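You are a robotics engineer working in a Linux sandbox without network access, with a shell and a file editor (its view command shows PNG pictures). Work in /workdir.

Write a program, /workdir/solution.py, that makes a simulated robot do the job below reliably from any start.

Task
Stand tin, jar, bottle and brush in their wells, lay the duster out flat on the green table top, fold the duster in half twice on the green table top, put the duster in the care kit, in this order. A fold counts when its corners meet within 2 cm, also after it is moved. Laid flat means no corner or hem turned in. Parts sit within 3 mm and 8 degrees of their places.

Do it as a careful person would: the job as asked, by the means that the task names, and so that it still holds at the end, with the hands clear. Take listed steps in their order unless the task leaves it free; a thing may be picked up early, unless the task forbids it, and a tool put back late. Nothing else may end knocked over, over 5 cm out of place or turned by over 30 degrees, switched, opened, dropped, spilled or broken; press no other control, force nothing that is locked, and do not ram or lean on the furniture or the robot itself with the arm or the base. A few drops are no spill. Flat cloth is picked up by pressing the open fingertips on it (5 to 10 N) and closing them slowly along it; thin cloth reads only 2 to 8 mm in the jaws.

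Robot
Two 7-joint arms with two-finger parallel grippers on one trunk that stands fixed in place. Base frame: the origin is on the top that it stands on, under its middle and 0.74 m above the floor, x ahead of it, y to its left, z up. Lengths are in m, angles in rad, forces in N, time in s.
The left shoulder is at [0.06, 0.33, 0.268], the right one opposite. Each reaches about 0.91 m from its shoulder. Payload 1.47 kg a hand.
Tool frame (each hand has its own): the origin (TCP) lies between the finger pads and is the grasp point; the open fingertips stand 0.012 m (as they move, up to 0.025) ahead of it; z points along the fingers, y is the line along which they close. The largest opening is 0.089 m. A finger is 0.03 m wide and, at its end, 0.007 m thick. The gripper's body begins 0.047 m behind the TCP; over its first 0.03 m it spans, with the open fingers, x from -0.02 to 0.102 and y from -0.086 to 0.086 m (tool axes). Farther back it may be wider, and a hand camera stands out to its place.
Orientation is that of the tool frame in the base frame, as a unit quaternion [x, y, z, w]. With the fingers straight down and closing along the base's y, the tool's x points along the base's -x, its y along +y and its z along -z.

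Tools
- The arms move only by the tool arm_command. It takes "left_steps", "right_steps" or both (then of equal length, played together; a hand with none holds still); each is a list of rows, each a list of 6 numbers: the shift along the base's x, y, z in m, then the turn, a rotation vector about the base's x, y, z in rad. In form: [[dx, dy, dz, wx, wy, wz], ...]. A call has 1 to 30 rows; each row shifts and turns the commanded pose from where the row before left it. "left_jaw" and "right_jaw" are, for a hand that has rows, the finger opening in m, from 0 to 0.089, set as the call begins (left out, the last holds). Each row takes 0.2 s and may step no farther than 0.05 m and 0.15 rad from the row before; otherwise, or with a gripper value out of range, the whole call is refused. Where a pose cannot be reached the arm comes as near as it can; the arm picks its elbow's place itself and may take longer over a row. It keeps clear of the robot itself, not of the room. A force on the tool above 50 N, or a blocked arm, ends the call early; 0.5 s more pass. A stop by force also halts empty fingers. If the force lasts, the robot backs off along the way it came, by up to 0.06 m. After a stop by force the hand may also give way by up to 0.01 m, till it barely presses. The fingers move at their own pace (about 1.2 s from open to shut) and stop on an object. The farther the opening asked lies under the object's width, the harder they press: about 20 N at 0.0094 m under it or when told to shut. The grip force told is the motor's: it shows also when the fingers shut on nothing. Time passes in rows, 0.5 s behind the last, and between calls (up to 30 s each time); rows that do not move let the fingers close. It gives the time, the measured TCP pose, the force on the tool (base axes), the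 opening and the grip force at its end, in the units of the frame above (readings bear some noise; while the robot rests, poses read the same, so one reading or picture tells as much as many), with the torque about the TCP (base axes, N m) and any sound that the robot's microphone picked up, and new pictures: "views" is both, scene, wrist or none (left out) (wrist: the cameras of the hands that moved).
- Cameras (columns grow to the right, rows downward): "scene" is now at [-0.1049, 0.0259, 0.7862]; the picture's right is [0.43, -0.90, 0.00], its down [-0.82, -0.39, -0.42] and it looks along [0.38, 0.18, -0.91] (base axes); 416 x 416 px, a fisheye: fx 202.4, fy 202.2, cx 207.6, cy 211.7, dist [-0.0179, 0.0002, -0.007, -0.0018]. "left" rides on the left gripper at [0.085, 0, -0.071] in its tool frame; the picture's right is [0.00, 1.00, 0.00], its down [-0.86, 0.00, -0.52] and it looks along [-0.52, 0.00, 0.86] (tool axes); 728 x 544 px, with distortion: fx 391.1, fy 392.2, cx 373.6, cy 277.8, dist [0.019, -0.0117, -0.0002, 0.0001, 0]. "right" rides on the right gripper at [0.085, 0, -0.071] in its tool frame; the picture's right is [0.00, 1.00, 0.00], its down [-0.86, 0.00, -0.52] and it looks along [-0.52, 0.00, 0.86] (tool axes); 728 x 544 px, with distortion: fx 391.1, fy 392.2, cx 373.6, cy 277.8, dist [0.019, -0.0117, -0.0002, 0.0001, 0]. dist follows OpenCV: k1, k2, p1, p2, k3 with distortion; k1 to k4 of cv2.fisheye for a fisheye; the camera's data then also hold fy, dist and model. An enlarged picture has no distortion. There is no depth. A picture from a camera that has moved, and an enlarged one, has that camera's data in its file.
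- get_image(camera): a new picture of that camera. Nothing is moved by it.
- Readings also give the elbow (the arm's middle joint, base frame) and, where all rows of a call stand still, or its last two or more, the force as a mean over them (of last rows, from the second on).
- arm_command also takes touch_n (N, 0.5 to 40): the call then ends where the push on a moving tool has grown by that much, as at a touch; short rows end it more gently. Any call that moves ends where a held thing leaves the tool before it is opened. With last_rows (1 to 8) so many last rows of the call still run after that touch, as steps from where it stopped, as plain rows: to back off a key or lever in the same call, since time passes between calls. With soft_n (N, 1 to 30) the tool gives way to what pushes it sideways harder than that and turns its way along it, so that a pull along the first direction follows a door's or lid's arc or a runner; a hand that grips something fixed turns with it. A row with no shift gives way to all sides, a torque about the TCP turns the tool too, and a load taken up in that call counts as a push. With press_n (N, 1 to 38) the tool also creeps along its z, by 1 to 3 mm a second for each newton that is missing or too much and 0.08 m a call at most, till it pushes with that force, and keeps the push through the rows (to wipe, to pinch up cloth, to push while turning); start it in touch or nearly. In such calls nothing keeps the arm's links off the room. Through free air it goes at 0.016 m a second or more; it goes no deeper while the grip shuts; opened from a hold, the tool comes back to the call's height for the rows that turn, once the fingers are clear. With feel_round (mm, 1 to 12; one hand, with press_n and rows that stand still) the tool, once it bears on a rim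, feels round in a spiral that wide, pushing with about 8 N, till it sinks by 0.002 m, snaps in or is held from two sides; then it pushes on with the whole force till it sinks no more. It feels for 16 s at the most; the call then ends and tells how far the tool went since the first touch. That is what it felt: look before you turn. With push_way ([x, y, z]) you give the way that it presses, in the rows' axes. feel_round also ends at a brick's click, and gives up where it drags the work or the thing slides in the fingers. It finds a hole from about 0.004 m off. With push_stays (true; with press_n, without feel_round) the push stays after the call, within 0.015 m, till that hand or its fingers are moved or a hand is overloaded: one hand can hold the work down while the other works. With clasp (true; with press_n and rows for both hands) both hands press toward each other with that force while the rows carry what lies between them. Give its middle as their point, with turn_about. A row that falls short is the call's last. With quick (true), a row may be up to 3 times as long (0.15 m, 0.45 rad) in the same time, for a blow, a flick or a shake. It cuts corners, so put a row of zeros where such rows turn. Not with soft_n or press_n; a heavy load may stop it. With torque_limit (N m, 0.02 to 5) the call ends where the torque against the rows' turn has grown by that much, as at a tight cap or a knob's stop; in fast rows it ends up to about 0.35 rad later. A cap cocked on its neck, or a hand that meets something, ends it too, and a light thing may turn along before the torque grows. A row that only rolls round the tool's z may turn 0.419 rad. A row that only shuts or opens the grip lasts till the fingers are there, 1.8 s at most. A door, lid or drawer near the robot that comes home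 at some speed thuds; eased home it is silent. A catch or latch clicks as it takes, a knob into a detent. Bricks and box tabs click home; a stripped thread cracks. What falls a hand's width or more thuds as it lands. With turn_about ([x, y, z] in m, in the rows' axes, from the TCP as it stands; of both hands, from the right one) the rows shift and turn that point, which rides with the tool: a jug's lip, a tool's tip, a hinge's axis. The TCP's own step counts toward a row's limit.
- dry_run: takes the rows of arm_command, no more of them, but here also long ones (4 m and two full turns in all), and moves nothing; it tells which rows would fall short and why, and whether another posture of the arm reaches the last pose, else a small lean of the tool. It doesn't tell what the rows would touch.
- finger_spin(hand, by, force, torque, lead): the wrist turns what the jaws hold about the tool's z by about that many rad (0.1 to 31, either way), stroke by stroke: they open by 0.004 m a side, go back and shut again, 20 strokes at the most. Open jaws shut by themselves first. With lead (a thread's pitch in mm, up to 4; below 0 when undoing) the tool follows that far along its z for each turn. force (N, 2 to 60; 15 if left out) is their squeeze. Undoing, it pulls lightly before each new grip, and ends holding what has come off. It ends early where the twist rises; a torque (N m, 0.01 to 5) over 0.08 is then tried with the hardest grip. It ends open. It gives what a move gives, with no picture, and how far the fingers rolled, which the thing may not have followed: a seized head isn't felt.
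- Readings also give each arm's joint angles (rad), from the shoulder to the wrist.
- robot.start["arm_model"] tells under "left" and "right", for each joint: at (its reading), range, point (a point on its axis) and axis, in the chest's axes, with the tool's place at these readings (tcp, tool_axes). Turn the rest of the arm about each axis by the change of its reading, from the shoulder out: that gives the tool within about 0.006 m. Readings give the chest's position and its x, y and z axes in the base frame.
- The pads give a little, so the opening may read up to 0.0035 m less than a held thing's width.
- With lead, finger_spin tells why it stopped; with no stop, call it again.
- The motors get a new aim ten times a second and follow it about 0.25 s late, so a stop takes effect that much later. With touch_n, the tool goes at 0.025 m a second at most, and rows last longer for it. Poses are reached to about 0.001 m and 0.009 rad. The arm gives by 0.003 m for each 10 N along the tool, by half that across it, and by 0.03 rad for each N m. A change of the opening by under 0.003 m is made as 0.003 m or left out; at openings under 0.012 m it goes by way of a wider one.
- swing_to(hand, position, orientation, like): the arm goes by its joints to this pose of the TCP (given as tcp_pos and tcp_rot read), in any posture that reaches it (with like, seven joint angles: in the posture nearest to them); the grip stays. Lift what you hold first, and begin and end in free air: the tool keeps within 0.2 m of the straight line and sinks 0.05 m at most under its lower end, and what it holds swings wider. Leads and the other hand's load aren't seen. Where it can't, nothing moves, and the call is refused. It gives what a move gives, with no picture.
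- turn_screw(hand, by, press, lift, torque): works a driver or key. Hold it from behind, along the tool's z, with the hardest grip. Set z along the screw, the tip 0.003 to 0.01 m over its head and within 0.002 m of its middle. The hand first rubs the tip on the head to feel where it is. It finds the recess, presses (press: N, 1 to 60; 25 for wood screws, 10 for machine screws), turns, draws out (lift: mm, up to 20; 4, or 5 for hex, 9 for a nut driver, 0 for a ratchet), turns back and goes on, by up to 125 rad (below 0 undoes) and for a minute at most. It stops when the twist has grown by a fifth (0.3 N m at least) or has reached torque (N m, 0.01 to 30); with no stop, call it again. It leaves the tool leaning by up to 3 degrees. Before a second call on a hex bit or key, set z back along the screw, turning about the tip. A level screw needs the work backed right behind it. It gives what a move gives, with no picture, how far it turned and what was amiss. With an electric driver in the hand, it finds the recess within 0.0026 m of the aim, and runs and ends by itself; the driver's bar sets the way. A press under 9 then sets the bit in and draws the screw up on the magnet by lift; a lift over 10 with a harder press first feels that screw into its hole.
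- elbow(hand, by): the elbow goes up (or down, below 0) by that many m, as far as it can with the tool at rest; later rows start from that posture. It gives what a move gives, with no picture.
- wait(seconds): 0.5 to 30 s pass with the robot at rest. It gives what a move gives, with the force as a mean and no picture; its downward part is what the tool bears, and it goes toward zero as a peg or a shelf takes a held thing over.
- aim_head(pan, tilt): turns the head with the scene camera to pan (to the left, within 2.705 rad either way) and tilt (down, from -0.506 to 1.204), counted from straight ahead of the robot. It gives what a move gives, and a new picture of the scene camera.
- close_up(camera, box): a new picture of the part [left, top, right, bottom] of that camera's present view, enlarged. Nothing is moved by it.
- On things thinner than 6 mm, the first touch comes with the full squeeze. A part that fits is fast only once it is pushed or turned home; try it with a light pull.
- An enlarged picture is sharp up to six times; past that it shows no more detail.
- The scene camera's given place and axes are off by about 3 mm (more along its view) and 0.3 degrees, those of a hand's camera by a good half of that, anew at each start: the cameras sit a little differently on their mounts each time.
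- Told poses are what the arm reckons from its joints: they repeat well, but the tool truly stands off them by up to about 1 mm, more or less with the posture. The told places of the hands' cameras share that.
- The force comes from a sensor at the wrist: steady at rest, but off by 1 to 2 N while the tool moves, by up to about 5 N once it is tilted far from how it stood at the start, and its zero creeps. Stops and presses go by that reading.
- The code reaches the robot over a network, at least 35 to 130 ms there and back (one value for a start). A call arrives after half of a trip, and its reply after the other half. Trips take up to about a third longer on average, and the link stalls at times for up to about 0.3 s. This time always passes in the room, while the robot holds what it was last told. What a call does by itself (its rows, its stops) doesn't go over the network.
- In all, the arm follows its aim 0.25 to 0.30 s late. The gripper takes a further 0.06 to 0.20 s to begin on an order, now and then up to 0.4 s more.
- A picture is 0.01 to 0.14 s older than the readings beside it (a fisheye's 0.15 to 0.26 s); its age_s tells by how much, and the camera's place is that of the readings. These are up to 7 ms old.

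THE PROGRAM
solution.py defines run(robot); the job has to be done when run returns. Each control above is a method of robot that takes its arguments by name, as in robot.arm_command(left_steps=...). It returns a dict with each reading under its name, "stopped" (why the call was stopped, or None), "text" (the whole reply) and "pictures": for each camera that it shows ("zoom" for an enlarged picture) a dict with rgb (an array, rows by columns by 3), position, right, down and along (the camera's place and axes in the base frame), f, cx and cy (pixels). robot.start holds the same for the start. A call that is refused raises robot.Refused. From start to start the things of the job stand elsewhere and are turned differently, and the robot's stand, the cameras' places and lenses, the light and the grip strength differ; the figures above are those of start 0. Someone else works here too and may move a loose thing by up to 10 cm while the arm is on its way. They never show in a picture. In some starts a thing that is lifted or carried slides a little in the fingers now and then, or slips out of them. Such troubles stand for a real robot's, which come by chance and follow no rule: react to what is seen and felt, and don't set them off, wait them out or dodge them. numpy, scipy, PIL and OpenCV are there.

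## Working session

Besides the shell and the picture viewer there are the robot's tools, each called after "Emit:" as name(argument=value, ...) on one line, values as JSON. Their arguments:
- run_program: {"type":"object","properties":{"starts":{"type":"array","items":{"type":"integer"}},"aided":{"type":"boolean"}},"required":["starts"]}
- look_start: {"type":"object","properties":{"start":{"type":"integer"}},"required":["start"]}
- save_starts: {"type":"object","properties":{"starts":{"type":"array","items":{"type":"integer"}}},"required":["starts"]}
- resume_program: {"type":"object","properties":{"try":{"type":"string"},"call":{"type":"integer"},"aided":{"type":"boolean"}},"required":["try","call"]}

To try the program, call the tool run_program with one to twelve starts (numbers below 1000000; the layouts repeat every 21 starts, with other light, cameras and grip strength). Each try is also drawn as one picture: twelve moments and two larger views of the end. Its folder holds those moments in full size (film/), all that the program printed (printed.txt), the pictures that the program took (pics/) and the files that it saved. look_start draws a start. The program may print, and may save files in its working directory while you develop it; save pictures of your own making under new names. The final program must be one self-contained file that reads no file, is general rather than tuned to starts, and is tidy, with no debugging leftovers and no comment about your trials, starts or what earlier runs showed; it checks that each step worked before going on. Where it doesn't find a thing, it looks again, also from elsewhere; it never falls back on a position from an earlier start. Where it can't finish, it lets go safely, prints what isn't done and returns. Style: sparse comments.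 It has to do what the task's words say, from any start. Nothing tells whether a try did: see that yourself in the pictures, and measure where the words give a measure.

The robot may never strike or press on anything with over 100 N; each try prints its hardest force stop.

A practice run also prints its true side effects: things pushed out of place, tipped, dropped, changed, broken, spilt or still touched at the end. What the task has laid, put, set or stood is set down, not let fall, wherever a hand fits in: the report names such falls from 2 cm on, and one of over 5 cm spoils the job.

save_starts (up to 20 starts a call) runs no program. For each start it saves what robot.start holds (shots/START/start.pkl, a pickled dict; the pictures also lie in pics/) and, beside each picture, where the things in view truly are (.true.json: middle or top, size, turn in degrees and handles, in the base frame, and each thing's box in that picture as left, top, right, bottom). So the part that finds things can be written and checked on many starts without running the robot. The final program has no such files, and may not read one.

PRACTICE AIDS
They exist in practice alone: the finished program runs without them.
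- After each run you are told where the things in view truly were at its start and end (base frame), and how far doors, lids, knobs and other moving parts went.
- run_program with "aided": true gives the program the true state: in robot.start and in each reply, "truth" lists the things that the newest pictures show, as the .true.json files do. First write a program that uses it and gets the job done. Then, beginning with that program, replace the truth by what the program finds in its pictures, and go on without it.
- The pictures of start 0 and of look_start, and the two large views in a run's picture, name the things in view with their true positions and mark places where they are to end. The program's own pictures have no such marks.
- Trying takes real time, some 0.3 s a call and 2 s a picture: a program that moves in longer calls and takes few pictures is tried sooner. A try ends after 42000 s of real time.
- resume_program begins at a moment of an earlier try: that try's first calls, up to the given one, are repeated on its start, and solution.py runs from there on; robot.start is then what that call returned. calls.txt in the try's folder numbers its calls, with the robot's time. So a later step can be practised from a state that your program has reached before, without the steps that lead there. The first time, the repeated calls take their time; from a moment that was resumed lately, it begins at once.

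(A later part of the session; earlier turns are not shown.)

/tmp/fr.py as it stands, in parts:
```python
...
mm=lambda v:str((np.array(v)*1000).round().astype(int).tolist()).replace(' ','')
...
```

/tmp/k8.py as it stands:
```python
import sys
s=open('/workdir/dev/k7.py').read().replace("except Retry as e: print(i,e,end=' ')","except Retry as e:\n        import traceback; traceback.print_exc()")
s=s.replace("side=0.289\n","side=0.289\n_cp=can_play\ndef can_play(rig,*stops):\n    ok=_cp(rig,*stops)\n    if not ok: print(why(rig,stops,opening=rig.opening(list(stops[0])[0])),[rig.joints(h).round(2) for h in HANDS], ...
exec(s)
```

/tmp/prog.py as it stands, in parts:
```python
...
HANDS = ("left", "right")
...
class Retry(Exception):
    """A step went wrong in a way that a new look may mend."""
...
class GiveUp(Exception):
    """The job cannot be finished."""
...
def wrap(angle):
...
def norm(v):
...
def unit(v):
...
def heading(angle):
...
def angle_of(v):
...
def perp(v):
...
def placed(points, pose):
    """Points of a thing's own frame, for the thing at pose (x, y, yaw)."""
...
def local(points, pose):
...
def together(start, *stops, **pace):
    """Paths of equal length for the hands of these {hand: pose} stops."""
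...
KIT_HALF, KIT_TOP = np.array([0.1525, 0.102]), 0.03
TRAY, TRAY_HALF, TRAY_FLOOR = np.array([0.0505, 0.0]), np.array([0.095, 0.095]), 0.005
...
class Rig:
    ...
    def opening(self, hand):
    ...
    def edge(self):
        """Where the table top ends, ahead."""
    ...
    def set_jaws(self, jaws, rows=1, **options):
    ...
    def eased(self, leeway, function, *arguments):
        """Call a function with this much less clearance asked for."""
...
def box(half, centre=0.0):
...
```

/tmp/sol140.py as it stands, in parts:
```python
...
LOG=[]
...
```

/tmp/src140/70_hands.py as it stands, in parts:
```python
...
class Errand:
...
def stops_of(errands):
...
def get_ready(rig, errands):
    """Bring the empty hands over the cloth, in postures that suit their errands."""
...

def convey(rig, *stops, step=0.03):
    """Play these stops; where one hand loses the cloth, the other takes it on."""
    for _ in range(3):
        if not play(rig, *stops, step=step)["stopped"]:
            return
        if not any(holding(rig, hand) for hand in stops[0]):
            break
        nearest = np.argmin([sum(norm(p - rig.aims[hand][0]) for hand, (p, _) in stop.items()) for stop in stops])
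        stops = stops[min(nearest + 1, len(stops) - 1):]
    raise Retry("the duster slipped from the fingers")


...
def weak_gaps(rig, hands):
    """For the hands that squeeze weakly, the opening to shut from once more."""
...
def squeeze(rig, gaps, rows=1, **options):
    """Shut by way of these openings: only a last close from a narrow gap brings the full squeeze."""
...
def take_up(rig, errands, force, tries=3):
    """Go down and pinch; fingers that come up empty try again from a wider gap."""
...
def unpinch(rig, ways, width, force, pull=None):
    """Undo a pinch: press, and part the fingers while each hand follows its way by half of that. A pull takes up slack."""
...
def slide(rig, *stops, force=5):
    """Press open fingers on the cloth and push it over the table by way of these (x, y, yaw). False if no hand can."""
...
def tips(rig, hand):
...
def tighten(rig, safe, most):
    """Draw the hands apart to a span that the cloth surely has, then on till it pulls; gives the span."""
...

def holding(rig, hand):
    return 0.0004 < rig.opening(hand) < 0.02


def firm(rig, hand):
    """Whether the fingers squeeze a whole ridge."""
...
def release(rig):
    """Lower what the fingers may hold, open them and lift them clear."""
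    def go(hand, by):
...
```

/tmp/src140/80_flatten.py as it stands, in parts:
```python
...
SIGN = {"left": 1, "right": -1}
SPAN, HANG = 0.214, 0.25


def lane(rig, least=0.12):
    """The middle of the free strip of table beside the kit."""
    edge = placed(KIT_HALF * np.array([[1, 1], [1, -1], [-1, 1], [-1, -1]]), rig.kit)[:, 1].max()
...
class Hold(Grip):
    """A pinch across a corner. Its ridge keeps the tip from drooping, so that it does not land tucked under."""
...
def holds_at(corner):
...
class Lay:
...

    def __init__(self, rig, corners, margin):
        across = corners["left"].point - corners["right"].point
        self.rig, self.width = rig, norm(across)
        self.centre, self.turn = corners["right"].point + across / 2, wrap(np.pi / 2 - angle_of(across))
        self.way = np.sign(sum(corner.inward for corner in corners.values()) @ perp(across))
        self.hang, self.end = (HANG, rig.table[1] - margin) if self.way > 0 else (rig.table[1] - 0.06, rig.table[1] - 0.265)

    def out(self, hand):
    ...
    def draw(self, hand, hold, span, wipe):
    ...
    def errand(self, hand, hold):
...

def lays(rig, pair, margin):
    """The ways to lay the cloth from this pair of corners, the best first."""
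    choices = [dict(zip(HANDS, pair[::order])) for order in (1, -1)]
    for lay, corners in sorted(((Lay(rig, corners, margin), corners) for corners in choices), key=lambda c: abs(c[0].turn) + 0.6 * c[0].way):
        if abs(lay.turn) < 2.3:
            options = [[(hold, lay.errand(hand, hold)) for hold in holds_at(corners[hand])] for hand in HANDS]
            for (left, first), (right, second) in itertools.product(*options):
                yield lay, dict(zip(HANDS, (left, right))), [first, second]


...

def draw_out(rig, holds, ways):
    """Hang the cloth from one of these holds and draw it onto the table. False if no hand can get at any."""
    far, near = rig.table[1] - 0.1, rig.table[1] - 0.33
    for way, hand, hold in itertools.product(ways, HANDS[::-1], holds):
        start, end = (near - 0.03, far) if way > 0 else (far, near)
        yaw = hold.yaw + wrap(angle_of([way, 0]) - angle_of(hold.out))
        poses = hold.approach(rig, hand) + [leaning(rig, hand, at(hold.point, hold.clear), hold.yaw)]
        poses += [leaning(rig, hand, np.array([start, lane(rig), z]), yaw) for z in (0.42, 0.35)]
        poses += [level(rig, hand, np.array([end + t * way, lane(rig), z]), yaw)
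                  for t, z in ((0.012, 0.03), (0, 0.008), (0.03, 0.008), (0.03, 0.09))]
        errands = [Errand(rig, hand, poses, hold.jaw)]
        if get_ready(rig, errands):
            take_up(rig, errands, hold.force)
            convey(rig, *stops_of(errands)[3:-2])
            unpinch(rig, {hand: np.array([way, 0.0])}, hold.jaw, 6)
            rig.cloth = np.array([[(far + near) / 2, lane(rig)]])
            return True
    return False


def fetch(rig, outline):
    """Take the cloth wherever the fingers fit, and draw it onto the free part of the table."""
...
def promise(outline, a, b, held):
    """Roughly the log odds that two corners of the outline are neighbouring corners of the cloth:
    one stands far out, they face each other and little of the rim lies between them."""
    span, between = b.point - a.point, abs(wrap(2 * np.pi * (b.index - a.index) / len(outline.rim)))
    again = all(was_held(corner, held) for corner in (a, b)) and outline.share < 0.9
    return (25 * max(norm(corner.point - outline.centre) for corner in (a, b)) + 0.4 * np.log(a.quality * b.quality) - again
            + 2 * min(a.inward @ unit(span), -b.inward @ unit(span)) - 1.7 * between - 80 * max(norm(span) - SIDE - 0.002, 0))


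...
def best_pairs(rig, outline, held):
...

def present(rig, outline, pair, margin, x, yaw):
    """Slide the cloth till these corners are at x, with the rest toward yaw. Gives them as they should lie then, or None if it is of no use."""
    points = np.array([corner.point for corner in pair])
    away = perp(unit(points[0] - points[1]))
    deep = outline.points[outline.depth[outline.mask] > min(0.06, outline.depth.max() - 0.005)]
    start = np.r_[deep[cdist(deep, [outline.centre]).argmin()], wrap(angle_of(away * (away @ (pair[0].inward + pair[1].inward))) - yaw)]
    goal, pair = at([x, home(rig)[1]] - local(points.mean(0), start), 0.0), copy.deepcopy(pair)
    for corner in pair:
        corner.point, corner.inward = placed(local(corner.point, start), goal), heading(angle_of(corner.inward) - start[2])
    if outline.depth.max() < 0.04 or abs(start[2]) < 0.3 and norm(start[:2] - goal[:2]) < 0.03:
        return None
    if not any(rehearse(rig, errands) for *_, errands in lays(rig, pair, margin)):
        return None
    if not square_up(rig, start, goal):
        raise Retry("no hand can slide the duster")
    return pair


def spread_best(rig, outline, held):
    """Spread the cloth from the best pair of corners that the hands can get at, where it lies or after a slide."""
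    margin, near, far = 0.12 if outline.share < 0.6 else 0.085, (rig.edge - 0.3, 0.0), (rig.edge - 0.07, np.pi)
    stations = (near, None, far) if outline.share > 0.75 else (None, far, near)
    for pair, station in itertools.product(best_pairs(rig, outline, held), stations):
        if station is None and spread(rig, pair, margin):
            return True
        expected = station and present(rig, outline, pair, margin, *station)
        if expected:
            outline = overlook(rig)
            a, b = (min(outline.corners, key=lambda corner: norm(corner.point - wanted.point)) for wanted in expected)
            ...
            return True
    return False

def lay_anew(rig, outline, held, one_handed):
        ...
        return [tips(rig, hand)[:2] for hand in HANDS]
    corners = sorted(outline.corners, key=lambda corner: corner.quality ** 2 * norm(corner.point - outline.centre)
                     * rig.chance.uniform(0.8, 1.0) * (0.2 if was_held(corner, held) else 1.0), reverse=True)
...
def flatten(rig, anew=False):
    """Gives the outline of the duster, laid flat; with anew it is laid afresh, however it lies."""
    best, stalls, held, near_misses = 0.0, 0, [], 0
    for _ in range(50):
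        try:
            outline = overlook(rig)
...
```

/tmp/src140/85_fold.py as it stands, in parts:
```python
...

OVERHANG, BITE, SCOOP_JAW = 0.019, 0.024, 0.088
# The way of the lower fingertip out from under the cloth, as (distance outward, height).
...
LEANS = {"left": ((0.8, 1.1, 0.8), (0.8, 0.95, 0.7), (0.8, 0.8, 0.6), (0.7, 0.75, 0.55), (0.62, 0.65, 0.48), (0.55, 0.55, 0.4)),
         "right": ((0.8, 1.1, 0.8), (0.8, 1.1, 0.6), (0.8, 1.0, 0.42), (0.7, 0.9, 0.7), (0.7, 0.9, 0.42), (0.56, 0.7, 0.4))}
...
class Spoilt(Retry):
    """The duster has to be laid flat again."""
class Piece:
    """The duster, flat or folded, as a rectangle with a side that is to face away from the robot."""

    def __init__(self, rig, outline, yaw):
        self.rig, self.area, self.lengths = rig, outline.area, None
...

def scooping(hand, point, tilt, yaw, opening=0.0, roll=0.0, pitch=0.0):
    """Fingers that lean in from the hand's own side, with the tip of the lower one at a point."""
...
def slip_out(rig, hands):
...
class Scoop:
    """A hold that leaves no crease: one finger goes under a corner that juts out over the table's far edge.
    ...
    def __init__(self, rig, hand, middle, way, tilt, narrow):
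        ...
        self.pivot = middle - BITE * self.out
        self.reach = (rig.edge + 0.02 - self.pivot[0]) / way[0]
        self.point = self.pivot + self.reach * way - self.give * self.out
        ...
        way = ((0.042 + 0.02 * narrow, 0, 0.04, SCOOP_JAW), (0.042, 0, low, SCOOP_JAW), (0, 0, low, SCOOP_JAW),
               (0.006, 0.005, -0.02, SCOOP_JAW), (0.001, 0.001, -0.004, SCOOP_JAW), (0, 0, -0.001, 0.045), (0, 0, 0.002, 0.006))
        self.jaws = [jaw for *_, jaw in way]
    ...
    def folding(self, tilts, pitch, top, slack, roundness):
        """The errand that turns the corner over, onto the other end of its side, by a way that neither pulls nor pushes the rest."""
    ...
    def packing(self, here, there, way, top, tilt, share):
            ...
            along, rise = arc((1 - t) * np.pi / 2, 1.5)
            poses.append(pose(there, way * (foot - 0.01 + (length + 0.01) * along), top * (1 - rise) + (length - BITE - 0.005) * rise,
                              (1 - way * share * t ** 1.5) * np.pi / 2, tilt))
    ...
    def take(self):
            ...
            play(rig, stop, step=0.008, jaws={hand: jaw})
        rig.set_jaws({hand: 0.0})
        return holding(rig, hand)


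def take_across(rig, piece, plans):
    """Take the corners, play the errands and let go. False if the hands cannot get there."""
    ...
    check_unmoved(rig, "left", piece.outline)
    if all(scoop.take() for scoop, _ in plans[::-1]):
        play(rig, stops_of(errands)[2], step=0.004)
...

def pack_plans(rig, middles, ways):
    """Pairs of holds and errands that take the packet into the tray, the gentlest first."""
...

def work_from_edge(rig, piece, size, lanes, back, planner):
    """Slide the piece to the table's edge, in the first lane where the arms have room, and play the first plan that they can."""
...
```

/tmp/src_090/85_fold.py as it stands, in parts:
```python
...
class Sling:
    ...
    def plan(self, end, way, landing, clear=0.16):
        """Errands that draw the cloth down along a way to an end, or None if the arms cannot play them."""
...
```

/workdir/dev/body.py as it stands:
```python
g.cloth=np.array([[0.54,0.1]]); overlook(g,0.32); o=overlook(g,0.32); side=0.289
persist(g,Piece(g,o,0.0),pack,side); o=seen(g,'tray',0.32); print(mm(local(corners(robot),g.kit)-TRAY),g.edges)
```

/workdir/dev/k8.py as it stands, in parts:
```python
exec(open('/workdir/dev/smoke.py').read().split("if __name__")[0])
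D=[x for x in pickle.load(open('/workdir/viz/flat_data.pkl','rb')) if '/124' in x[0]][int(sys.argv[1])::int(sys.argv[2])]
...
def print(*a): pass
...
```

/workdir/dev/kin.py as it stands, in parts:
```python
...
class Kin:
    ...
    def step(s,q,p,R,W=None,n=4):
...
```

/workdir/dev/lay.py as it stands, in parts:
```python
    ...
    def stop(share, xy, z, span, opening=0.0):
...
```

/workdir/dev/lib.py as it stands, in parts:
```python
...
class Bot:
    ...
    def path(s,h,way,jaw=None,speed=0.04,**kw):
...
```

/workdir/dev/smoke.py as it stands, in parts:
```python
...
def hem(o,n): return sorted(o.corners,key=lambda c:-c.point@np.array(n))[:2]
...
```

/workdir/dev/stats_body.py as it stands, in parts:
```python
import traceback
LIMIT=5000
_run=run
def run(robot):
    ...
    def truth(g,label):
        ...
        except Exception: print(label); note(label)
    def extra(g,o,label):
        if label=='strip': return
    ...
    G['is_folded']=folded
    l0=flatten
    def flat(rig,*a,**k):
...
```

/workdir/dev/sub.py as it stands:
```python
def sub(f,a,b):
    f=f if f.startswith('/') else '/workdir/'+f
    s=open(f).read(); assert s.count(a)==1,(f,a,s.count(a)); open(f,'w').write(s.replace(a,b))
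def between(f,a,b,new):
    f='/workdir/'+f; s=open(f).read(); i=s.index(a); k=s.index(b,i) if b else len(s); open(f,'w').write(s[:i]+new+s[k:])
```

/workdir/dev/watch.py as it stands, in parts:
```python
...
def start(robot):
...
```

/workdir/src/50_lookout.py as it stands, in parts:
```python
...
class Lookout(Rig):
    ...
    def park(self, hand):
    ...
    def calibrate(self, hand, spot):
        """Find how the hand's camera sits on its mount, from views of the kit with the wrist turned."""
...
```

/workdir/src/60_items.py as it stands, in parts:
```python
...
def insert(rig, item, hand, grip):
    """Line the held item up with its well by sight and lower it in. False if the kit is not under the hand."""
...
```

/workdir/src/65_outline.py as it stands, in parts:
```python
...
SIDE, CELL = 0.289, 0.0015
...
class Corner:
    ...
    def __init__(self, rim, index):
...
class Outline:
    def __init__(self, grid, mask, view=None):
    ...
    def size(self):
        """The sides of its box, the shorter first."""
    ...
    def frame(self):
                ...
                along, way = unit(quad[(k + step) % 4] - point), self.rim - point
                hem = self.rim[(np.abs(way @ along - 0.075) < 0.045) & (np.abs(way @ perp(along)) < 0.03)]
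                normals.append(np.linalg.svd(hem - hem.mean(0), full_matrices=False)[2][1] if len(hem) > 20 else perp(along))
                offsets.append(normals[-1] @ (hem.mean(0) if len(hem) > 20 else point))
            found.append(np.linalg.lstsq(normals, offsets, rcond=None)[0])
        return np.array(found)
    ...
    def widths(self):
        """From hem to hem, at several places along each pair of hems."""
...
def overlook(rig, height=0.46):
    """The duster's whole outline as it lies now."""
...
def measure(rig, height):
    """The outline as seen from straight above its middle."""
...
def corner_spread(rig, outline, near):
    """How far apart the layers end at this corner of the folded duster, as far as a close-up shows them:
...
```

```bash
cd /workdir && cat > /tmp/ed2.py <<'EOF'
import sys; sys.path.insert(0,'/workdir/dev')
from sub import *
O,F,L,H='src/65_outline.py','src/85_fold.py','src/80_flatten.py','src/70_hands.py'
sub(O,'''(np.abs(way @ perp(along)) < 0.03)]
                normals.append(np.linalg.svd(hem - hem.mean(0), full_matrices=False)[2][1] if len(hem) > 20 else perp(along))
                offsets.append(normals[-1] @ (hem.mean(0) if len(hem) > 20 else point))
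''','''(np.abs(way @ perp(along)) < 0.04)]
                fit = cv2.fitLine(1000 * hem, cv2.DIST_L1, 0, 0.01, 0.001).reshape(2, 2) if len(hem) > 20 else (along, 1000 * point)
                normals.append(perp(fit[0]))
                offsets.append(normals[-1] @ fit[1] / 1000)
''')
sub(F,'OVERHANG, BITE, SCOOP_JAW = 0.019,','OVERHANG, BITE, SCOOP_JAW = 0.021,')
between(F,'    def __init__(self, rig, outline, yaw):','def scooping(','''    def __init__(self, rig, outline, yaw, size):
        self.rig, self.area, self.size, self.lengths, self.overhang = rig, outline.area, size, None, OVERHANG
        self.note(outline, yaw)

    def note(self, outline, yaw):
        """Its left and right side are measured from their near ends, as the far ones may droop over the table's edge."""
        frame = outline.frame()
        far_right, far_left, near_left, near_right = np.roll(frame, -(frame @ heading(yaw - np.pi / 4)).argmax(), 0)
        nears, fars = np.array([near_left, near_right]), np.array([far_left, far_right])
        self.outline, self.ways = outline, unit(fars - nears)
        for near, way in zip(nears, self.ways):
            along, across = local(outline.rim, np.r_[near, angle_of(way)]).T
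            near += (along[np.abs(across) < 0.02].min(initial=-0.002) + 0.002) * way
        if self.lengths is None:
            self.lengths = np.linalg.norm(fars - nears, axis=1, keepdims=True)
        self.middles, self.yaw = nears + self.ways * self.lengths / 2, angle_of(self.ways.sum(0))

    def look(self, yaw):
        outline = overlook(self.rig, 0.25 + self.size[0] / 2)
        if not 0.84 < outline.area / self.area < 1.1:
            raise Spoilt("the duster got rumpled")
        self.note(outline, yaw)

    def steer(self, start, goal):
        """Slide its far side from one (x, y, yaw) to another. A narrow piece turns with the fingers, though it lags;
        the whole cloth turns only as it is drawn from off its middle."""
        length, yaw = self.size[0], start[2]
        if self.size[1] < 0.75 * SIDE:
            spot, goal = [-min(0.1, length / 2), 0], goal - [0, 0, 0.015 * yaw + np.clip(2 * yaw, -0.027, 0.027)]
        else:
            move = placed([-length / 2, 0], goal) - self.middles.mean(0)
            move[1] *= abs(move[1]) > 0.012
            spot = np.clip(0.085 * unit(move) + 0.012 * yaw * perp(move) / (move @ move + 1e-9), -0.085, 0.085) - [length / 2, 0]
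        if not slide(self.rig, *(np.r_[placed(spot, place), place[2]] for place in (start, goal))):
            raise Spoilt("no hand can slide the duster")

    def bring_to_edge(self, y):
        """Slide it till its far side juts out a little over the table's edge."""
        for play in (0.004, 0.004, 0.005, 0.006, 0.008, 0.012):
            ends, x = self.middles + self.ways * self.size[0] / 2, self.rig.edge + self.overhang
            yaw = wrap(angle_of(ends[0] - ends[1]) - np.pi / 2)
            if abs(yaw) < 0.08 and np.abs(ends[:, 0] - x).max() < play and abs(ends[:, 1].mean() - y) < 2 * play:
                return
            self.steer(np.r_[ends.mean(0), yaw], np.array([x, y, 0.0]))
            self.rig.cloth, self.yaw = np.array([[x - self.size[0] / 2, y]]), 0.0
            self.look(0.0)
        raise Spoilt("the duster does not stay at the table's edge")


''')
sub(F,'(rig.edge + 0.02 - self.pivot[0])','(rig.edge + 0.0185 - self.pivot[0])')
sub(F,'(0.006, 0.005, -0.02, SCOOP_JAW)','(0.006, 0.003, -0.02, SCOOP_JAW)')
sub(F,'way * (foot - 0.01 + (length + 0.01) * along)','way * (foot - 0.01 + length * along)')
sub(F,'''        rig.set_jaws({hand: 0.0})
        return holding(rig, hand)
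''','''        rig.set_jaws({hand: 0.0})
        return holding(rig, hand, 0.0011)
''')
sub(H,'''def holding(rig, hand):
    return 0.0004 <''','''def holding(rig, hand, least=0.0004):
    return least <''')
sub(H,'''def convey(rig,''','''def nearest(rig, stops):
    return np.argmin([sum(norm(p - rig.aims[hand][0]) for hand, (p, _) in stop.items()) for stop in stops])


def convey(rig,''')
sub(H,'''        nearest = np.argmin([sum(norm(p - rig.aims[hand][0]) for hand, (p, _) in stop.items()) for stop in stops])
        stops = stops[min(nearest + 1, len(stops) - 1):]''','''        stops = stops[min(nearest(rig, stops) + 1, len(stops) - 1):]''')
between(F,'''    if all(scoop.take() for scoop, _ in plans[::-1]):''','def pack_plans','''    stops = stops_of(errands)[2:-3]
    if all(scoop.take() for scoop, _ in plans[::-1]):
        play(rig, stops[0], step=0.004)
        squeeze(rig, weak_gaps(rig, HANDS))
    if not all(holding(rig, hand, 0.0009) for hand in HANDS):
        slip_out(rig, [hand for hand in HANDS if rig.opening(hand) < 0.02] or HANDS[1:])
        piece.overhang = OVERHANG + 0.003
        raise Retry("the duster's corner is not between the fingers")
    if play(rig, *stops[1:], step=0.02)["stopped"]:
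        reached = nearest(rig, stops)
        if reached < 0.6 * len(stops) and not all(holding(rig, hand) for hand in HANDS):
            convey(rig, *stops[reached::-1], step=0.02)
            slip_out(rig, HANDS)
            raise Retry("the duster slipped from one hand")
        convey(rig, *stops[reached:], step=0.02)
    slip_out(rig, HANDS)
    return True


def fold_plans(rig, first, middles, ways):
    """Pairs of holds and errands that fold the far end onto the near one, the flattest hands first."""
    bulges, *course = ([[-0.0015], [-0.0015]], 0.013, 0.011, 1.3) if first else ([[0.008], [0.005]], 0.015, 0.002, 1.5)
    for skipped in (0, 3, 5):
        plans = []
        for hand, middle, way in zip(HANDS, middles + bulges * ways, ways):
            scoops = ((Scoop(rig, hand, middle, way, tilts[0], not first), tilts, pitch)
                      for tilts in LEANS[hand][skipped:] for pitch in (0.35, 0.5, 0.2))
            options = ((scoop, scoop.folding(tilts, pitch, *course)) for scoop, tilts, pitch in scoops)
            plans += itertools.islice((plan for plan in options if plan[1].postures), 1)
        if len(plans) < 2:
            return
        yield plans


''')
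between(F,'def work_from_edge',None,'''def work_from_edge(rig, piece, lanes, planner):
    """Slide the piece to the table's edge, in the first lane where the arms have room, and play the first plan that they can."""
    def roomy(y):
        middles = np.array([[rig.edge + OVERHANG - piece.size[0] / 2, y + sign * piece.size[1] / 2] for sign in (1, -1)])
        return any(planner(middles, np.eye(2)[[0, 0]]))

    piece.bring_to_edge(next((y for y in lanes if roomy(y - 0.006) and roomy(y + 0.006)), lanes[0]))
    for leeway in (0.0, 0.005):
        if rig.eased(leeway, lambda: any(take_across(rig, piece, plans) for plans in planner(piece.middles, piece.ways))):
            return
    raise Retry("the hands have no room to move the duster")


def fold(rig, piece):
    first = piece.size[0] == piece.size[1]
    lanes = lane(rig, rig.table[3] - 0.39) + np.array([0, 0.008, -0.008, 0.016, 0.03]) if first else lane(rig) - np.array([0.02, 0, 0.04])
    work_from_edge(rig, piece, lanes, functools.partial(fold_plans, rig, first))
    rig.cloth = (piece.middles - piece.ways * SIDE / 4).mean(0)[None]


def pack(rig, piece):
    """Carry the folded duster by the side where its layers end, so that they stay together."""
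    work_from_edge(rig, piece, lane(rig) + np.array([-0.02, 0, 0.02, 0.04]), functools.partial(pack_plans, rig))
    rig.cloth = placed(TRAY, rig.kit)[None]


def persist(rig, piece, step):
    """Try a step again for as long as the duster keeps its shape."""
    for _ in range(3):
        try:
            return step(rig, piece)
        except Spoilt:
            raise
        except Retry as trouble:
            print(trouble)
            release(rig)
            piece.look(piece.yaw)
    raise Spoilt("the step keeps failing")


def inspect(rig, size, fill, hands, play):
    """The outline of what was just let go. It has to fill a rectangle of this size, and its layers have to meet under these hands."""
    nears = [tips(rig, hand)[:2] for hand in hands]
    outline = measure(rig, 0.25 + size[1] / 2)
    if (outline.size() - size > play + np.array([0.002, 0.008])).any() or outline.area < fill * np.prod(size):
        raise Spoilt("the duster is not folded square")
    if any(corner_spread(rig, outline, near) > play for near in nears):
        raise Spoilt("the duster's corners do not meet")
    return outline


def put_away(rig):
    """Lay the duster flat, fold it twice and pack it; after a poor fold, begin again."""
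    rig.berth = 0.008
    for attempt in itertools.count():
        try:
            if "left" not in rig.mounts and rig.park("right"):
                rig.calibrate("left", np.array([min(rig.kit[0], 0.4), max(rig.kit[1] + 0.06, -0.1)]))
            outline = flatten(rig, anew=attempt > 0)
            side, play = np.median(outline.widths()), 0.015 + 0.0005 * min(attempt, 4)
            # A quarter turn to the left before each next step brings the open corners to the far right.
            persist(rig, Piece(rig, outline, 0.0, (side, side)), fold)
            outline = inspect(rig, (side / 2, side), 0.88, HANDS, play)
            persist(rig, Piece(rig, outline, -np.pi / 2, (side, side / 2)), fold)
            outline = inspect(rig, (side / 2, side / 2), 0.88, ["right"], play + 0.001)
            persist(rig, Piece(rig, outline, -np.pi / 2, (side / 2, side / 2)), pack)
            outline = inspect(rig, (side / 2, side / 2), 0.8, ["right"], play + 0.002)
            if box(TRAY_HALF + 0.002, TRAY)(local(outline.rim, rig.kit)).all():
                return
            print("the duster does not lie inside the tray")
        except Retry as trouble:
            print(trouble)
            release(rig)
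        if rig.state["clock"] > PATIENCE - 400:
            raise GiveUp("the duster does not lie neatly folded in the kit")

''')
sub(L,'SPAN, HANG = 0.214, 0.25\n','SPAN, HANG = 0.214, 0.25\n# How far from the far edge a draw toward the robot may end; the first leaves nothing hanging over it.\nINWARD = (0.265, 0.2, 0.17)\nPATIENCE = 3600\n')
sub(L,'def __init__(self, rig, corners, margin):','def __init__(self, rig, corners, margin=0.0):')
sub(L,'''        self.hang, self.end = (HANG, rig.table[1] - margin) if self.way > 0 else (rig.table[1] - 0.06, rig.table[1] - 0.265)
''','''        self.hang, self.end = HANG if self.way > 0 else rig.table[1] - 0.06, rig.table[1] - margin
        self.left_over = (INWARD[0] - margin) * (self.way < 0)
''')
between(L,'def lays(','def draw_out','''def lays(rig, pair, margins):
    """The ways to lay the cloth from this pair of corners, the best first."""
    choices = [(Lay(rig, corners), corners) for corners in (dict(zip(HANDS, pair[::order])) for order in (1, -1))]
    for rough, corners in sorted(choices, key=lambda choice: abs(choice[0].turn) + 0.6 * choice[0].way):
        for lay in (Lay(rig, corners, margin) for margin in margins.get(rough.way, ()) if abs(rough.turn) < 2.3):
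            options = [[(hold, lay.errand(hand, hold)) for hold in holds_at(corners[hand])] for hand in HANDS]
            for (left, first), (right, second) in itertools.product(*options):
                yield lay, dict(zip(HANDS, (left, right))), [first, second]


def spread(rig, pair, margins):
    """Hang the cloth from two corners and draw it onto the table. Gives where they lie then, or None if the hands cannot get at them."""
    for lay, holds, errands in lays(rig, pair, margins):
        if get_ready(rig, errands):
            break
    else:
        return None
    print('lay', lay.way, lay.way, round(lay.turn, 2), f'{np.degrees(lay.turn):.0f}', lay.left_over)
    take_up(rig, errands, Hold.force)
    convey(rig, *stops_of(errands)[3:7])
    span = tighten(rig, norm(holds["left"].point - holds["right"].point) - 0.025, SPAN)
    wipe = lay.way < 0 and all(holding(rig, hand) for hand in HANDS) and any(firm(rig, hand) for hand in HANDS)
    print('span', round(span, 3), wipe, [(rig.opening(h), rig.state[h + '_finger_force']) for h in HANDS])
    convey(rig, *(dict(zip(HANDS, poses)) for poses in zip(*(lay.draw(hand, holds[hand], span, wipe) for hand in HANDS))))
    unpinch(rig, {hand: lay.out(hand) for hand in HANDS}, Hold.jaw + 0.002, 6, np.array([-0.02, 0.0]) if lay.way < 0 else np.zeros(2))
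    held, spot = [tips(rig, hand)[:2] for hand in HANDS], np.array([lay.end + 0.08, lane(rig), 0.0])
    shift = np.array([-lay.left_over, 0.0]) * bool(lay.left_over and slide(rig, spot, spot - [lay.left_over, 0, 0]))
    rig.cloth = np.array([[lay.end - 0.11 * lay.way, lane(rig)]]) + shift
    return [point + shift for point in held]


''')
sub(L,'''and outline.share < 0.9
    return (25''','''and outline.share < (0.9 if (a.point + span / 2)[0] < outline.centre[0] else 0.6)
    return (25''')
sub(L,'def present(rig, outline, pair, margin, x, yaw):','def present(rig, outline, pair, margins, x, yaw):')
sub(L,'in lays(rig, pair, margin)):','in lays(rig, pair, margins)):')
between(L,'''    margin, near, far = 0.12''','''    corners = sorted(outline.corners, key=lambda corner: corner.quality''','''    inward, either = {-1: INWARD}, {-1: INWARD, 1: [0.12 if outline.share < 0.6 else 0.085]}
    thorough = [(inward, None), (inward, (rig.edge - 0.3, 0.0)), (inward, (rig.edge - 0.25, 0.0))]
    quick = [(either, None), (either, (rig.edge - 0.07, np.pi))]
    for pair, (margins, station) in itertools.product(best_pairs(rig, outline, held), thorough + quick if outline.share > 0.5 else quick + thorough[1:]):
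        if station is None and (laid := spread(rig, pair, margins)):
            return laid
        if station and (expected := present(rig, outline, pair, margins, *station)):
            outline = overlook(rig)
            a, b = (min(outline.corners, key=lambda corner: norm(corner.point - wanted.point)) for wanted in expected)
            for choice in [(a, b)] * (a is not b) + best_pairs(rig, outline, []):
                if laid := spread(rig, choice, either):
                    return laid
            raise Retry("the hands cannot get at the duster's corners")
    return None


def lay_anew(rig, outline, held, one_handed):
    """Hang the cloth from its best corners and lay it down; gives the points where it was let go."""
    if box(KIT_HALF)(local(outline.points, rig.kit)).mean() > 0.3 and fetch(rig, outline):
        return []
    if not one_handed and (laid := spread_best(rig, outline, held)):
        return laid
''')
sub(L,'    for _ in range(50):\n','    while rig.state["clock"] < PATIENCE:\n')
EOF
cp -r src /tmp/src141pre && python /tmp/ed2.py && python dev/build.py && cat dev/k7.py dev/k8.py | head -120; sed -n 1,60p dev/smoke.py
```

```text
exec(open('/workdir/dev/smoke.py').read().split("if __name__")[0])
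side=0.289
def check_unmoved(*a): pass
def press(*a,**k): pass
_cp=make_room
def make_room(g,paths):
    n=len(g.robot.log); ok=_cp(g,paths)
    if len(g.robot.log)>n: print('elbow',end=' ')
    if not ok: print('WHY',why(g,[dict(zip(paths,p)) for p in zip(*paths.values())],opening=g.opening(list(paths)[0])))
    return ok
for i in map(int,sys.argv[1:]):
    t=time.time(); g=kin2(i); g.edges=[0.5485 if i in (1,8,17,19) else 0.5985]; half=[0,0]
    _slide=globals().setdefault('slide0',slide)
    def slide(rig,A,B):
        global cur
        ok=_slide(rig,A,B); c=placed(local(cur[:2],A),B); cur=np.r_[c,cur[2]+(B[2]-A[2])*0.965]; return ok
    def overlook(rig,*a):
        view_from_above(rig,np.clip(cur[:2],[0.3,-0.32],[0.5,0.25]),a[0]); return rect(cur[:2],cur[2],np.array(half))
    try:
        cur=np.array([0.4,lane(g),0.05]); half=[side/2,side/2]; fold(g,Piece(g,overlook(g,0.4),0.0),side,True); print(i,'F1',end=' ')
        cur=np.r_[g.cloth[0],0]; half=[side/4,side/2]; fold(g,Piece(g,overlook(g,0.4),-np.pi/2),side,False); print('F2',end=' ')
        cur=np.r_[g.cloth[0],0]; half=[side/4,side/4]; pack(g,Piece(g,overlook(g,0.32),-np.pi/2),side); print('packed',end=' ')
    except Retry as e: print(i,e,end=' ')
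    print(''.join(g.robot.log).count('m'),''.join(g.robot.log).count('S'),round(time.time()-t),flush=True)
exec(open('/workdir/dev/smoke.py').read().split("if __name__")[0])
D=[x for x in pickle.load(open('/workdir/viz/flat_data.pkl','rb')) if '/124' in x[0]][int(sys.argv[1])::int(sys.argv[2])]
class Done(Exception): pass
_p=print
def print(*a): pass
def take_up(*a,**k): raise Done('lay')
def overlook(*a,**k): raise Done('slid')
_s=spread; _b=present
for d,k,e,prev,nxt in D:
    o=outline_of(e)
    if o.share<0.4: continue
    g=kin2(int(d.split('start')[-1])%21); g.park('right'); g.travel('left',at(np.clip(o.centre,[0.3,-0.3],[0.5,0.25]),0.46)-down(0,0.42)@LENS,down(0,0.42),0.089); log=[]; t=time.time()
    def spread(*a): log.append('s'); return _s(*a)
    def present(*a): log.append('nf'[a[-1]>1]); return _b(*a)
    try: r=spread_best(g,o,[])
    except (Done,Retry) as x: r=x
    _p(d[-3:],e['n'],round(o.share,2),''.join(log),r,round(time.time()-t),flush=True)
import sys; sys.path.insert(0,'/workdir/dev')
import harness,pickle,glob,time,os,collections,numpy as np
src=open('/workdir/dev/fake.py').read().replace('from fit1 import *','')
harness.load(globals()); exec(src)
def outline_of(e):
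    if 'mask' in e:
        o,shape=e['grid']; G=np.stack(np.meshgrid(*[np.arange(n)*CELL for n in shape],indexing='ij'),-1)+o
        return Outline(G,np.unpackbits(e['mask'])[:shape[0]*shape[1]].reshape(shape).astype(bool))
    G=plan_grid(e['rim'].mean(0),0.3,CELL); m=np.zeros(G.shape[:2],np.uint8)
    cv2.fillPoly(m,[((e['rim']-G[0,0])/CELL).round().astype(np.int32)[:,::-1]],1); return Outline(G,m>0)
def square(c,yaw,half=SIDE/2+0.002):
    G=plan_grid(c,0.25,CELL); return Outline(G,box(half)(local(G,np.r_[c,yaw])))
class Kin2(Kin):
    def out(s):
        r=super().out()
        for h in HANDS: r.update({h+'_opening':max(s.o[h],0.0015),h+'_finger_force':20,h+'_contact_force':[0,0,0]})
        return r
def kin2(i):
    g0=rig_for(i); g=Lookout(Kin2(i)); g.table,g.kit,g.things=g0.table,g0.kit,g0.things; g.table[2]=pickle.load(open('/workdir/viz/tables.pkl','rb'))[i][2]; g.berth=0.008; g.look=lambda cam:None; return g
def logs(pat): return [(int(d.split('start')[-1])%21,e) for d in sorted(glob.glob('/workdir/runs/'+pat)) if glob.glob(d+'/log.pkl') for e in pickle.load(open(d+'/log.pkl','rb'))]
def terms(g,hand,q,opening,partner):
    arm=g.arms[hand]; upper,lower,tool=arm.spheres(q,opening); moving=np.vstack([upper[5:],lower,tool]); things=list(g.things.values())
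    T=dict(wall=g.table[3]-0.005-(moving[:,1]+moving[:,3]).max(),trunk=gap(moving,TRUNK)-0.015,utrunk=gap(upper[5:],TRUNK)-0.032,partner=gap(moving,partner)-0.01,
      arms=gap(lower,partner[:ARM_BEADS])-0.018,elbows=min(gap(upper[11:],partner),gap(moving,partner[11:15]))-0.044,tool_arm=gap(tool,partner[:ARM_BEADS])-0.03,arm_tool=gap(moving[:-len(tool)],partner[ARM_BEADS:])-0.03,self=gap(np.vstack([lower[3:],tool]),upper[:9])-0.01,
      slack=(arm.slack(q)-0.04)/10,far=g.table[1]+0.19-(tool[:,0]+tool[:,3]).max(),things=gap(tool,np.vstack(things))-0.004 if things else 1,lthings=gap(lower,np.vstack(things))-0.02 if things else 1,rear=(moving[:,0]-moving[:,3]).min()+ELBOW_ROOM[hand],
      ground=(tool[:,2]-tool[:,3]*0.9-g.ground(tool)).min()+0.002,low=(lower[:,2]-lower[:,3]-g.ground(lower)).min()-0.006)
    k=min(T,key=T.get); return k,round(float(T[k]),3)
def why(g,stops,q=None,opening=0.01,start=None):
    q=dict(q or {h:g.joints(h) for h in HANDS}); paths=together(start or {h:g.aims[h] for h in stops[0]},*stops); worst=(1,)
    for n,poses in enumerate(zip(*paths.values())):
        for h,pose in zip(paths,poses):
            q[h]=g.arms[h].advance(q[h],*pose)
            if q[h] is None: return ('unreachable',h,n,pose[0].round(3),worst)
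        for h in paths:
            k,v=terms(g,h,q[h],opening,g.body(other(h),q[other(h)],opening)); worst=min(worst,(v,k,h,n,tuple(paths[h][n][0].round(3).tolist()),q[h].round(1).tolist() if k=='slack' else ''))
    return worst
def hem(o,n): return sorted(o.corners,key=lambda c:-c.point@np.array(n))[:2]
def why1(g,e):
    out=[]; arm=g.arms[e.hand]
    for q in g.postures(e.hand,*e.poses[0],e.jaw,NOBODY):
        sw=arm.swivel(q); res='ok'
        for k in range(1,len(e.poses)):
            for pose in line(e.poses[k-1],e.poses[k]):
                q=arm.advance(q,*pose)
                if q is None: res=f'unreach@{k}'; break
                n,v=terms(g,e.hand,q,e.jaw if k<3 else 0.01,NOBODY)
                if v<0: res=f'{n}@{k}'+(str(np.argmin(np.minimum(q-arm.limits[:,0],arm.limits[:,1]-q))) if n=='slack' else ''); break
                if e.hand=='left' and not(abs(q[1])>0.25 and q[3]<2.84+0.4*np.clip(abs(q[1])-0.3,0,0.3)): res=f'q@{k}{q[[0,1,3]].round(1)}'; break
            if res!='ok': break
        out.append(f'{sw:.1f}:{res}')
    return ' '.join(out[:3])
def rect(c,yaw,half):
    G=plan_grid(c,0.25,CELL); return Outline(G,box(half)(local(G,np.r_[c,yaw])))
if __name__=='__main__':
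    L=iter([e for i,e in logs('049_start4')][:8]+[logs('058_start4')[1][1]])
    def overlook(rig,*a):
        o=outline_of(next(L)); print('look',round(o.area/SIDE**2,2),(o.shortfalls()*1000).round()); return o
    t=time.time()
    try: flatten(kin2(4))
    except StopIteration: print('end')
```

```bash
cd /workdir && sed -i 's/inspect(/check_fold(/' src/85_fold.py && python - <<'EOF'
import sys; sys.path.insert(0,'dev')
from sub import *
sub('dev/k7.py','0.0),side,True)','0.0,(side,side)))')
sub('dev/k7.py','-np.pi/2),side,False)','-np.pi/2,(side,side/2)))')
sub('dev/k7.py','-np.pi/2),side); print(\'packed','-np.pi/2,(side/2,side/2))); print(\'packed')
EOF
(time python dev/k7.py 0 1 2 3 4 5 6 7 8 9 10 > /tmp/k7a.txt 2>&1) 2>&1 | grep real & python dev/k7.py 11 12 13 14 15 16 17 18 19 20 > /tmp/k7b.txt 2>&1; wait; cat /tmp/k7a.txt /tmp/k7b.txt
```

```text
real	8m23.173s
0 F1 F2 packed 96 4 28
1 F1 F2 packed 95 4 64
2 F1 F2 packed 92 2 63
3 F1 F2 packed 95 5 30
4 F1 F2 packed 99 4 30
5 F1 F2 packed 114 6 37
6 F1 F2 packed 133 6 39
7 F1 F2 packed 94 6 72
8 F1 F2 packed 99 6 65
9 F1 F2 packed 124 2 38
10 F1 F2 packed 98 7 35
11 F1 F2 packed 100 5 29
12 F1 F2 packed 213 4 73
13 F1 F2 packed 124 4 44
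14 F1 F2 packed 94 3 59
15 F1 F2 packed 112 4 39
16 F1 F2 packed 117 4 40
17 F1 F2 packed 96 5 36
18 F1 elbow F2 packed 119 4 33
19 F1 F2 packed 94 8 56
20 F1 F2 packed 122 4 46
```

```bash
cd /workdir && sed -i "s/def spread(\*a): log.append('s')/def spread(*a): log.append('sS'[len(a[2])-1])/" dev/k8.py && (timeout 280 python dev/k8.py 0 7 > /tmp/k8a.txt 2>&1 & timeout 280 python dev/k8.py 3 7 > /tmp/k8b.txt 2>&1; wait); cat /tmp/k8a.txt /tmp/k8b.txt; cat dev/sum.py; sed -n '/class Spy/,/def rec/p' dev/harness.py
```

```text
148 420 0.86 sn slid 13
148 690 0.46 S lay 3
152 229 0.41 Sf slid 9
152 552 0.51 sn slid 4
154 369 0.54 sn slid 9
156 721 0.56 s lay 4
165 465 0.55 s lay 4
166 734 0.51 s lay 4
167 371 0.43 S lay 3
167 704 0.47 S lay 5
148 573 0.48 S lay 5
152 337 0.5 S lay 2
153 407 0.42 S lay 3
154 665 0.5 sn slid 3
156 511 0.75 s lay 4
161 215 0.52 sn slid 7
162 657 0.83 sn slid 7
163 213 0.59 sn slid 4
163 456 0.5 S lay 3
166 636 0.57 snn slid 13
import sys,glob,pickle,numpy as np,re
SIDE=0.289
for d in sorted(glob.glob(f'/workdir/runs/{sys.argv[1]}_start*'),key=lambda d:int(d.split('start')[-1])):
    try: L=pickle.load(open(d+'/log.pkl','rb'))
    except Exception: L=[]
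    T=open(d+'/trace.txt').read()
    s=' '.join(f"{e['area']/SIDE**2*100:.0f}"+(e['note'].replace('  ',' ') if len(sys.argv)>2 else ''.join(re.findall(r' ([NF])=',e['note'])))+('*' if e.get('stage')=='flat' else '') for e in L)
    print(d.split('start')[-1],s,'|',' '.join(re.findall(r'## ((?:GIVEUP|CRASH|Stopped|END).{0,60})',T)),set(re.findall(r'(\w+ \w+ leant on something, up to \d+)',T)) or '')
class Spy:
    def __init__(s,robot,loud=False):
        s.loud=loud; s.robot=robot; s.Refused=robot.Refused; s.start=dict(robot.start); s.n=0; s.t0=time.time(); s.tag=''; s.truth=s.start.get('truth'); s.last=s.start; s.k=0
        if 'arm_model' not in s.start:
            s.start['arm_model']=pickle.load(open('/workdir/shots/0/start.pkl','rb'))['arm_model']
        os.makedirs('rec',exist_ok=True)
    def __getattr__(s,name):
        def f(**kw):
            try: r=getattr(s.robot,name)(**kw)
            except s.Refused as e:
                open('trace.txt','a').write(f'   REFUSED {name} {str(e)[:300]}\n'); raise
            s.n+=1; s.last={**s.last,**r}
            if r.get('truth'): s.truth=r['truth']
            extra=[l for l in r['text'].split('\n') if not l.startswith(('clock','left_','right_','chest','head','hardest','stops so','left joints','right joints'))]
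            hs=[h for h in('left','right') if h+'_steps' in kw or kw.get('hand')==h]
            opts={k:(round(v,4) if isinstance(v,float) else v) for k,v in kw.items() if k not in('left_steps','right_steps','like','position','orientation','hand','box')}
            msg=f"[{s.n} t={r.get('clock')} {time.time()-s.t0:.0f}s] {name} {opts}"
            for h in hs:
                if h+'_tcp_pos' in r: msg+=f" {h[0].upper()} n={len(kw.get(h+'_steps',[]))} p={r[h+'_tcp_pos']} F={r[h+'_contact_force']} o={r[h+'_opening']}/{r[h+'_finger_force']}"
            if extra and name not in('get_image','close_up'): msg+='\n      > '+' | '.join(extra).replace("the force on the tool changed by as much as was asked; the commanded pose now lies on the row's line, as far along as the tool got","touch")[:400]
            for c,p in r.get('pictures',{}).items():
                s.k+=1; fn=f'rec/{s.n:03d}_{c}'
                cv2.imwrite(fn+'.png',p['rgb'][...,::-1])
                pickle.dump(({k:v for k,v in p.items() if k!='rgb'},{k:v for k,v in s.last.items() if k not in('pictures','text','arm_model')},s.tag),open(fn+'.pkl','wb'))
                for t in r.get('truth',[]):
                    if t['name']=='duster' and s.tag.startswith('cloth'): msg+=f"\n      cloth {t['own_corners']} open {t['lies_open']} top {t['top_z']} "+str({k:v for k,v in t.items() if k not in('own_corners','lies_open','top_z','name','corners','centre','box')})
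            (print(msg,flush=True) if s.loud else 0); open('trace.txt','a').write(msg+'\n'+''.join(f"      q{h[0]} {r.get(h+'_joint angles')}\n" for h in hs))
            return r
        return f
    def thing(s,name):
        return next(t for t in s.truth if name in t['name'])
def rec(fn):
```

```bash
cd /workdir && python - <<'EOF'
import sys; sys.path.insert(0,'dev')
from sub import *
f='dev/stats_body.py'
sub(f,'LIMIT=5000','LIMIT=4000')
between(f,'    def extra(g,o,label):','    l0=flatten','''    def checked(rig,size,fill,hands,play):
        nears=[tips(rig,hand)[:2] for hand in hands]; o=measure(rig,0.25+size[1]/2)
        label='strip' if size[1]>0.2 else 'tray' if fill<0.85 else 'packet'
        C=corners(robot); D=cdist(C,C); true=min(max(D[0,1],D[2,3]),max(D[0,3],D[1,2])) if label=='strip' else D.max()
        ok=not ((o.size()-size>play+np.array([0.002,0.008])).any() or o.area<fill*np.prod(size)); S=[]; n=robot.n
        for near in nears:
            try: S.append(corner_spread(rig,o,near))
            except Retry as e: S.append(0.099)
        T=[cdist(P,P).max() for P in (C[np.argsort(cdist([near],C[:,:2])[0])[:2 if label=='strip' else 4]] for near in nears)]
        ok=ok and max(S)<=play
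        print('CHECK',label,'n=',n,'excess',((o.size()-size)*1000).round(),'fill',round(o.area/np.prod(size),2),'spread',mm(S),'true',mm(T),ok,round(time.time()-t0))
        LOG[-1].update(stage=label,size=size,nears=nears,spreads=S); robot.truth=[LOG[-1]['truth']]; truth(rig,label+'+-'[not ok])
        if not ok and true>0.022: raise Spoilt("the duster's corners do not meet")
        if label=='tray' and time.time()-t0<LIMIT-1900: raise Spoilt('once more')
        return o
    G['check_fold']=checked
''')
EOF
python dev/build.py dev/stats_body.py
```

```text
(no output)
```

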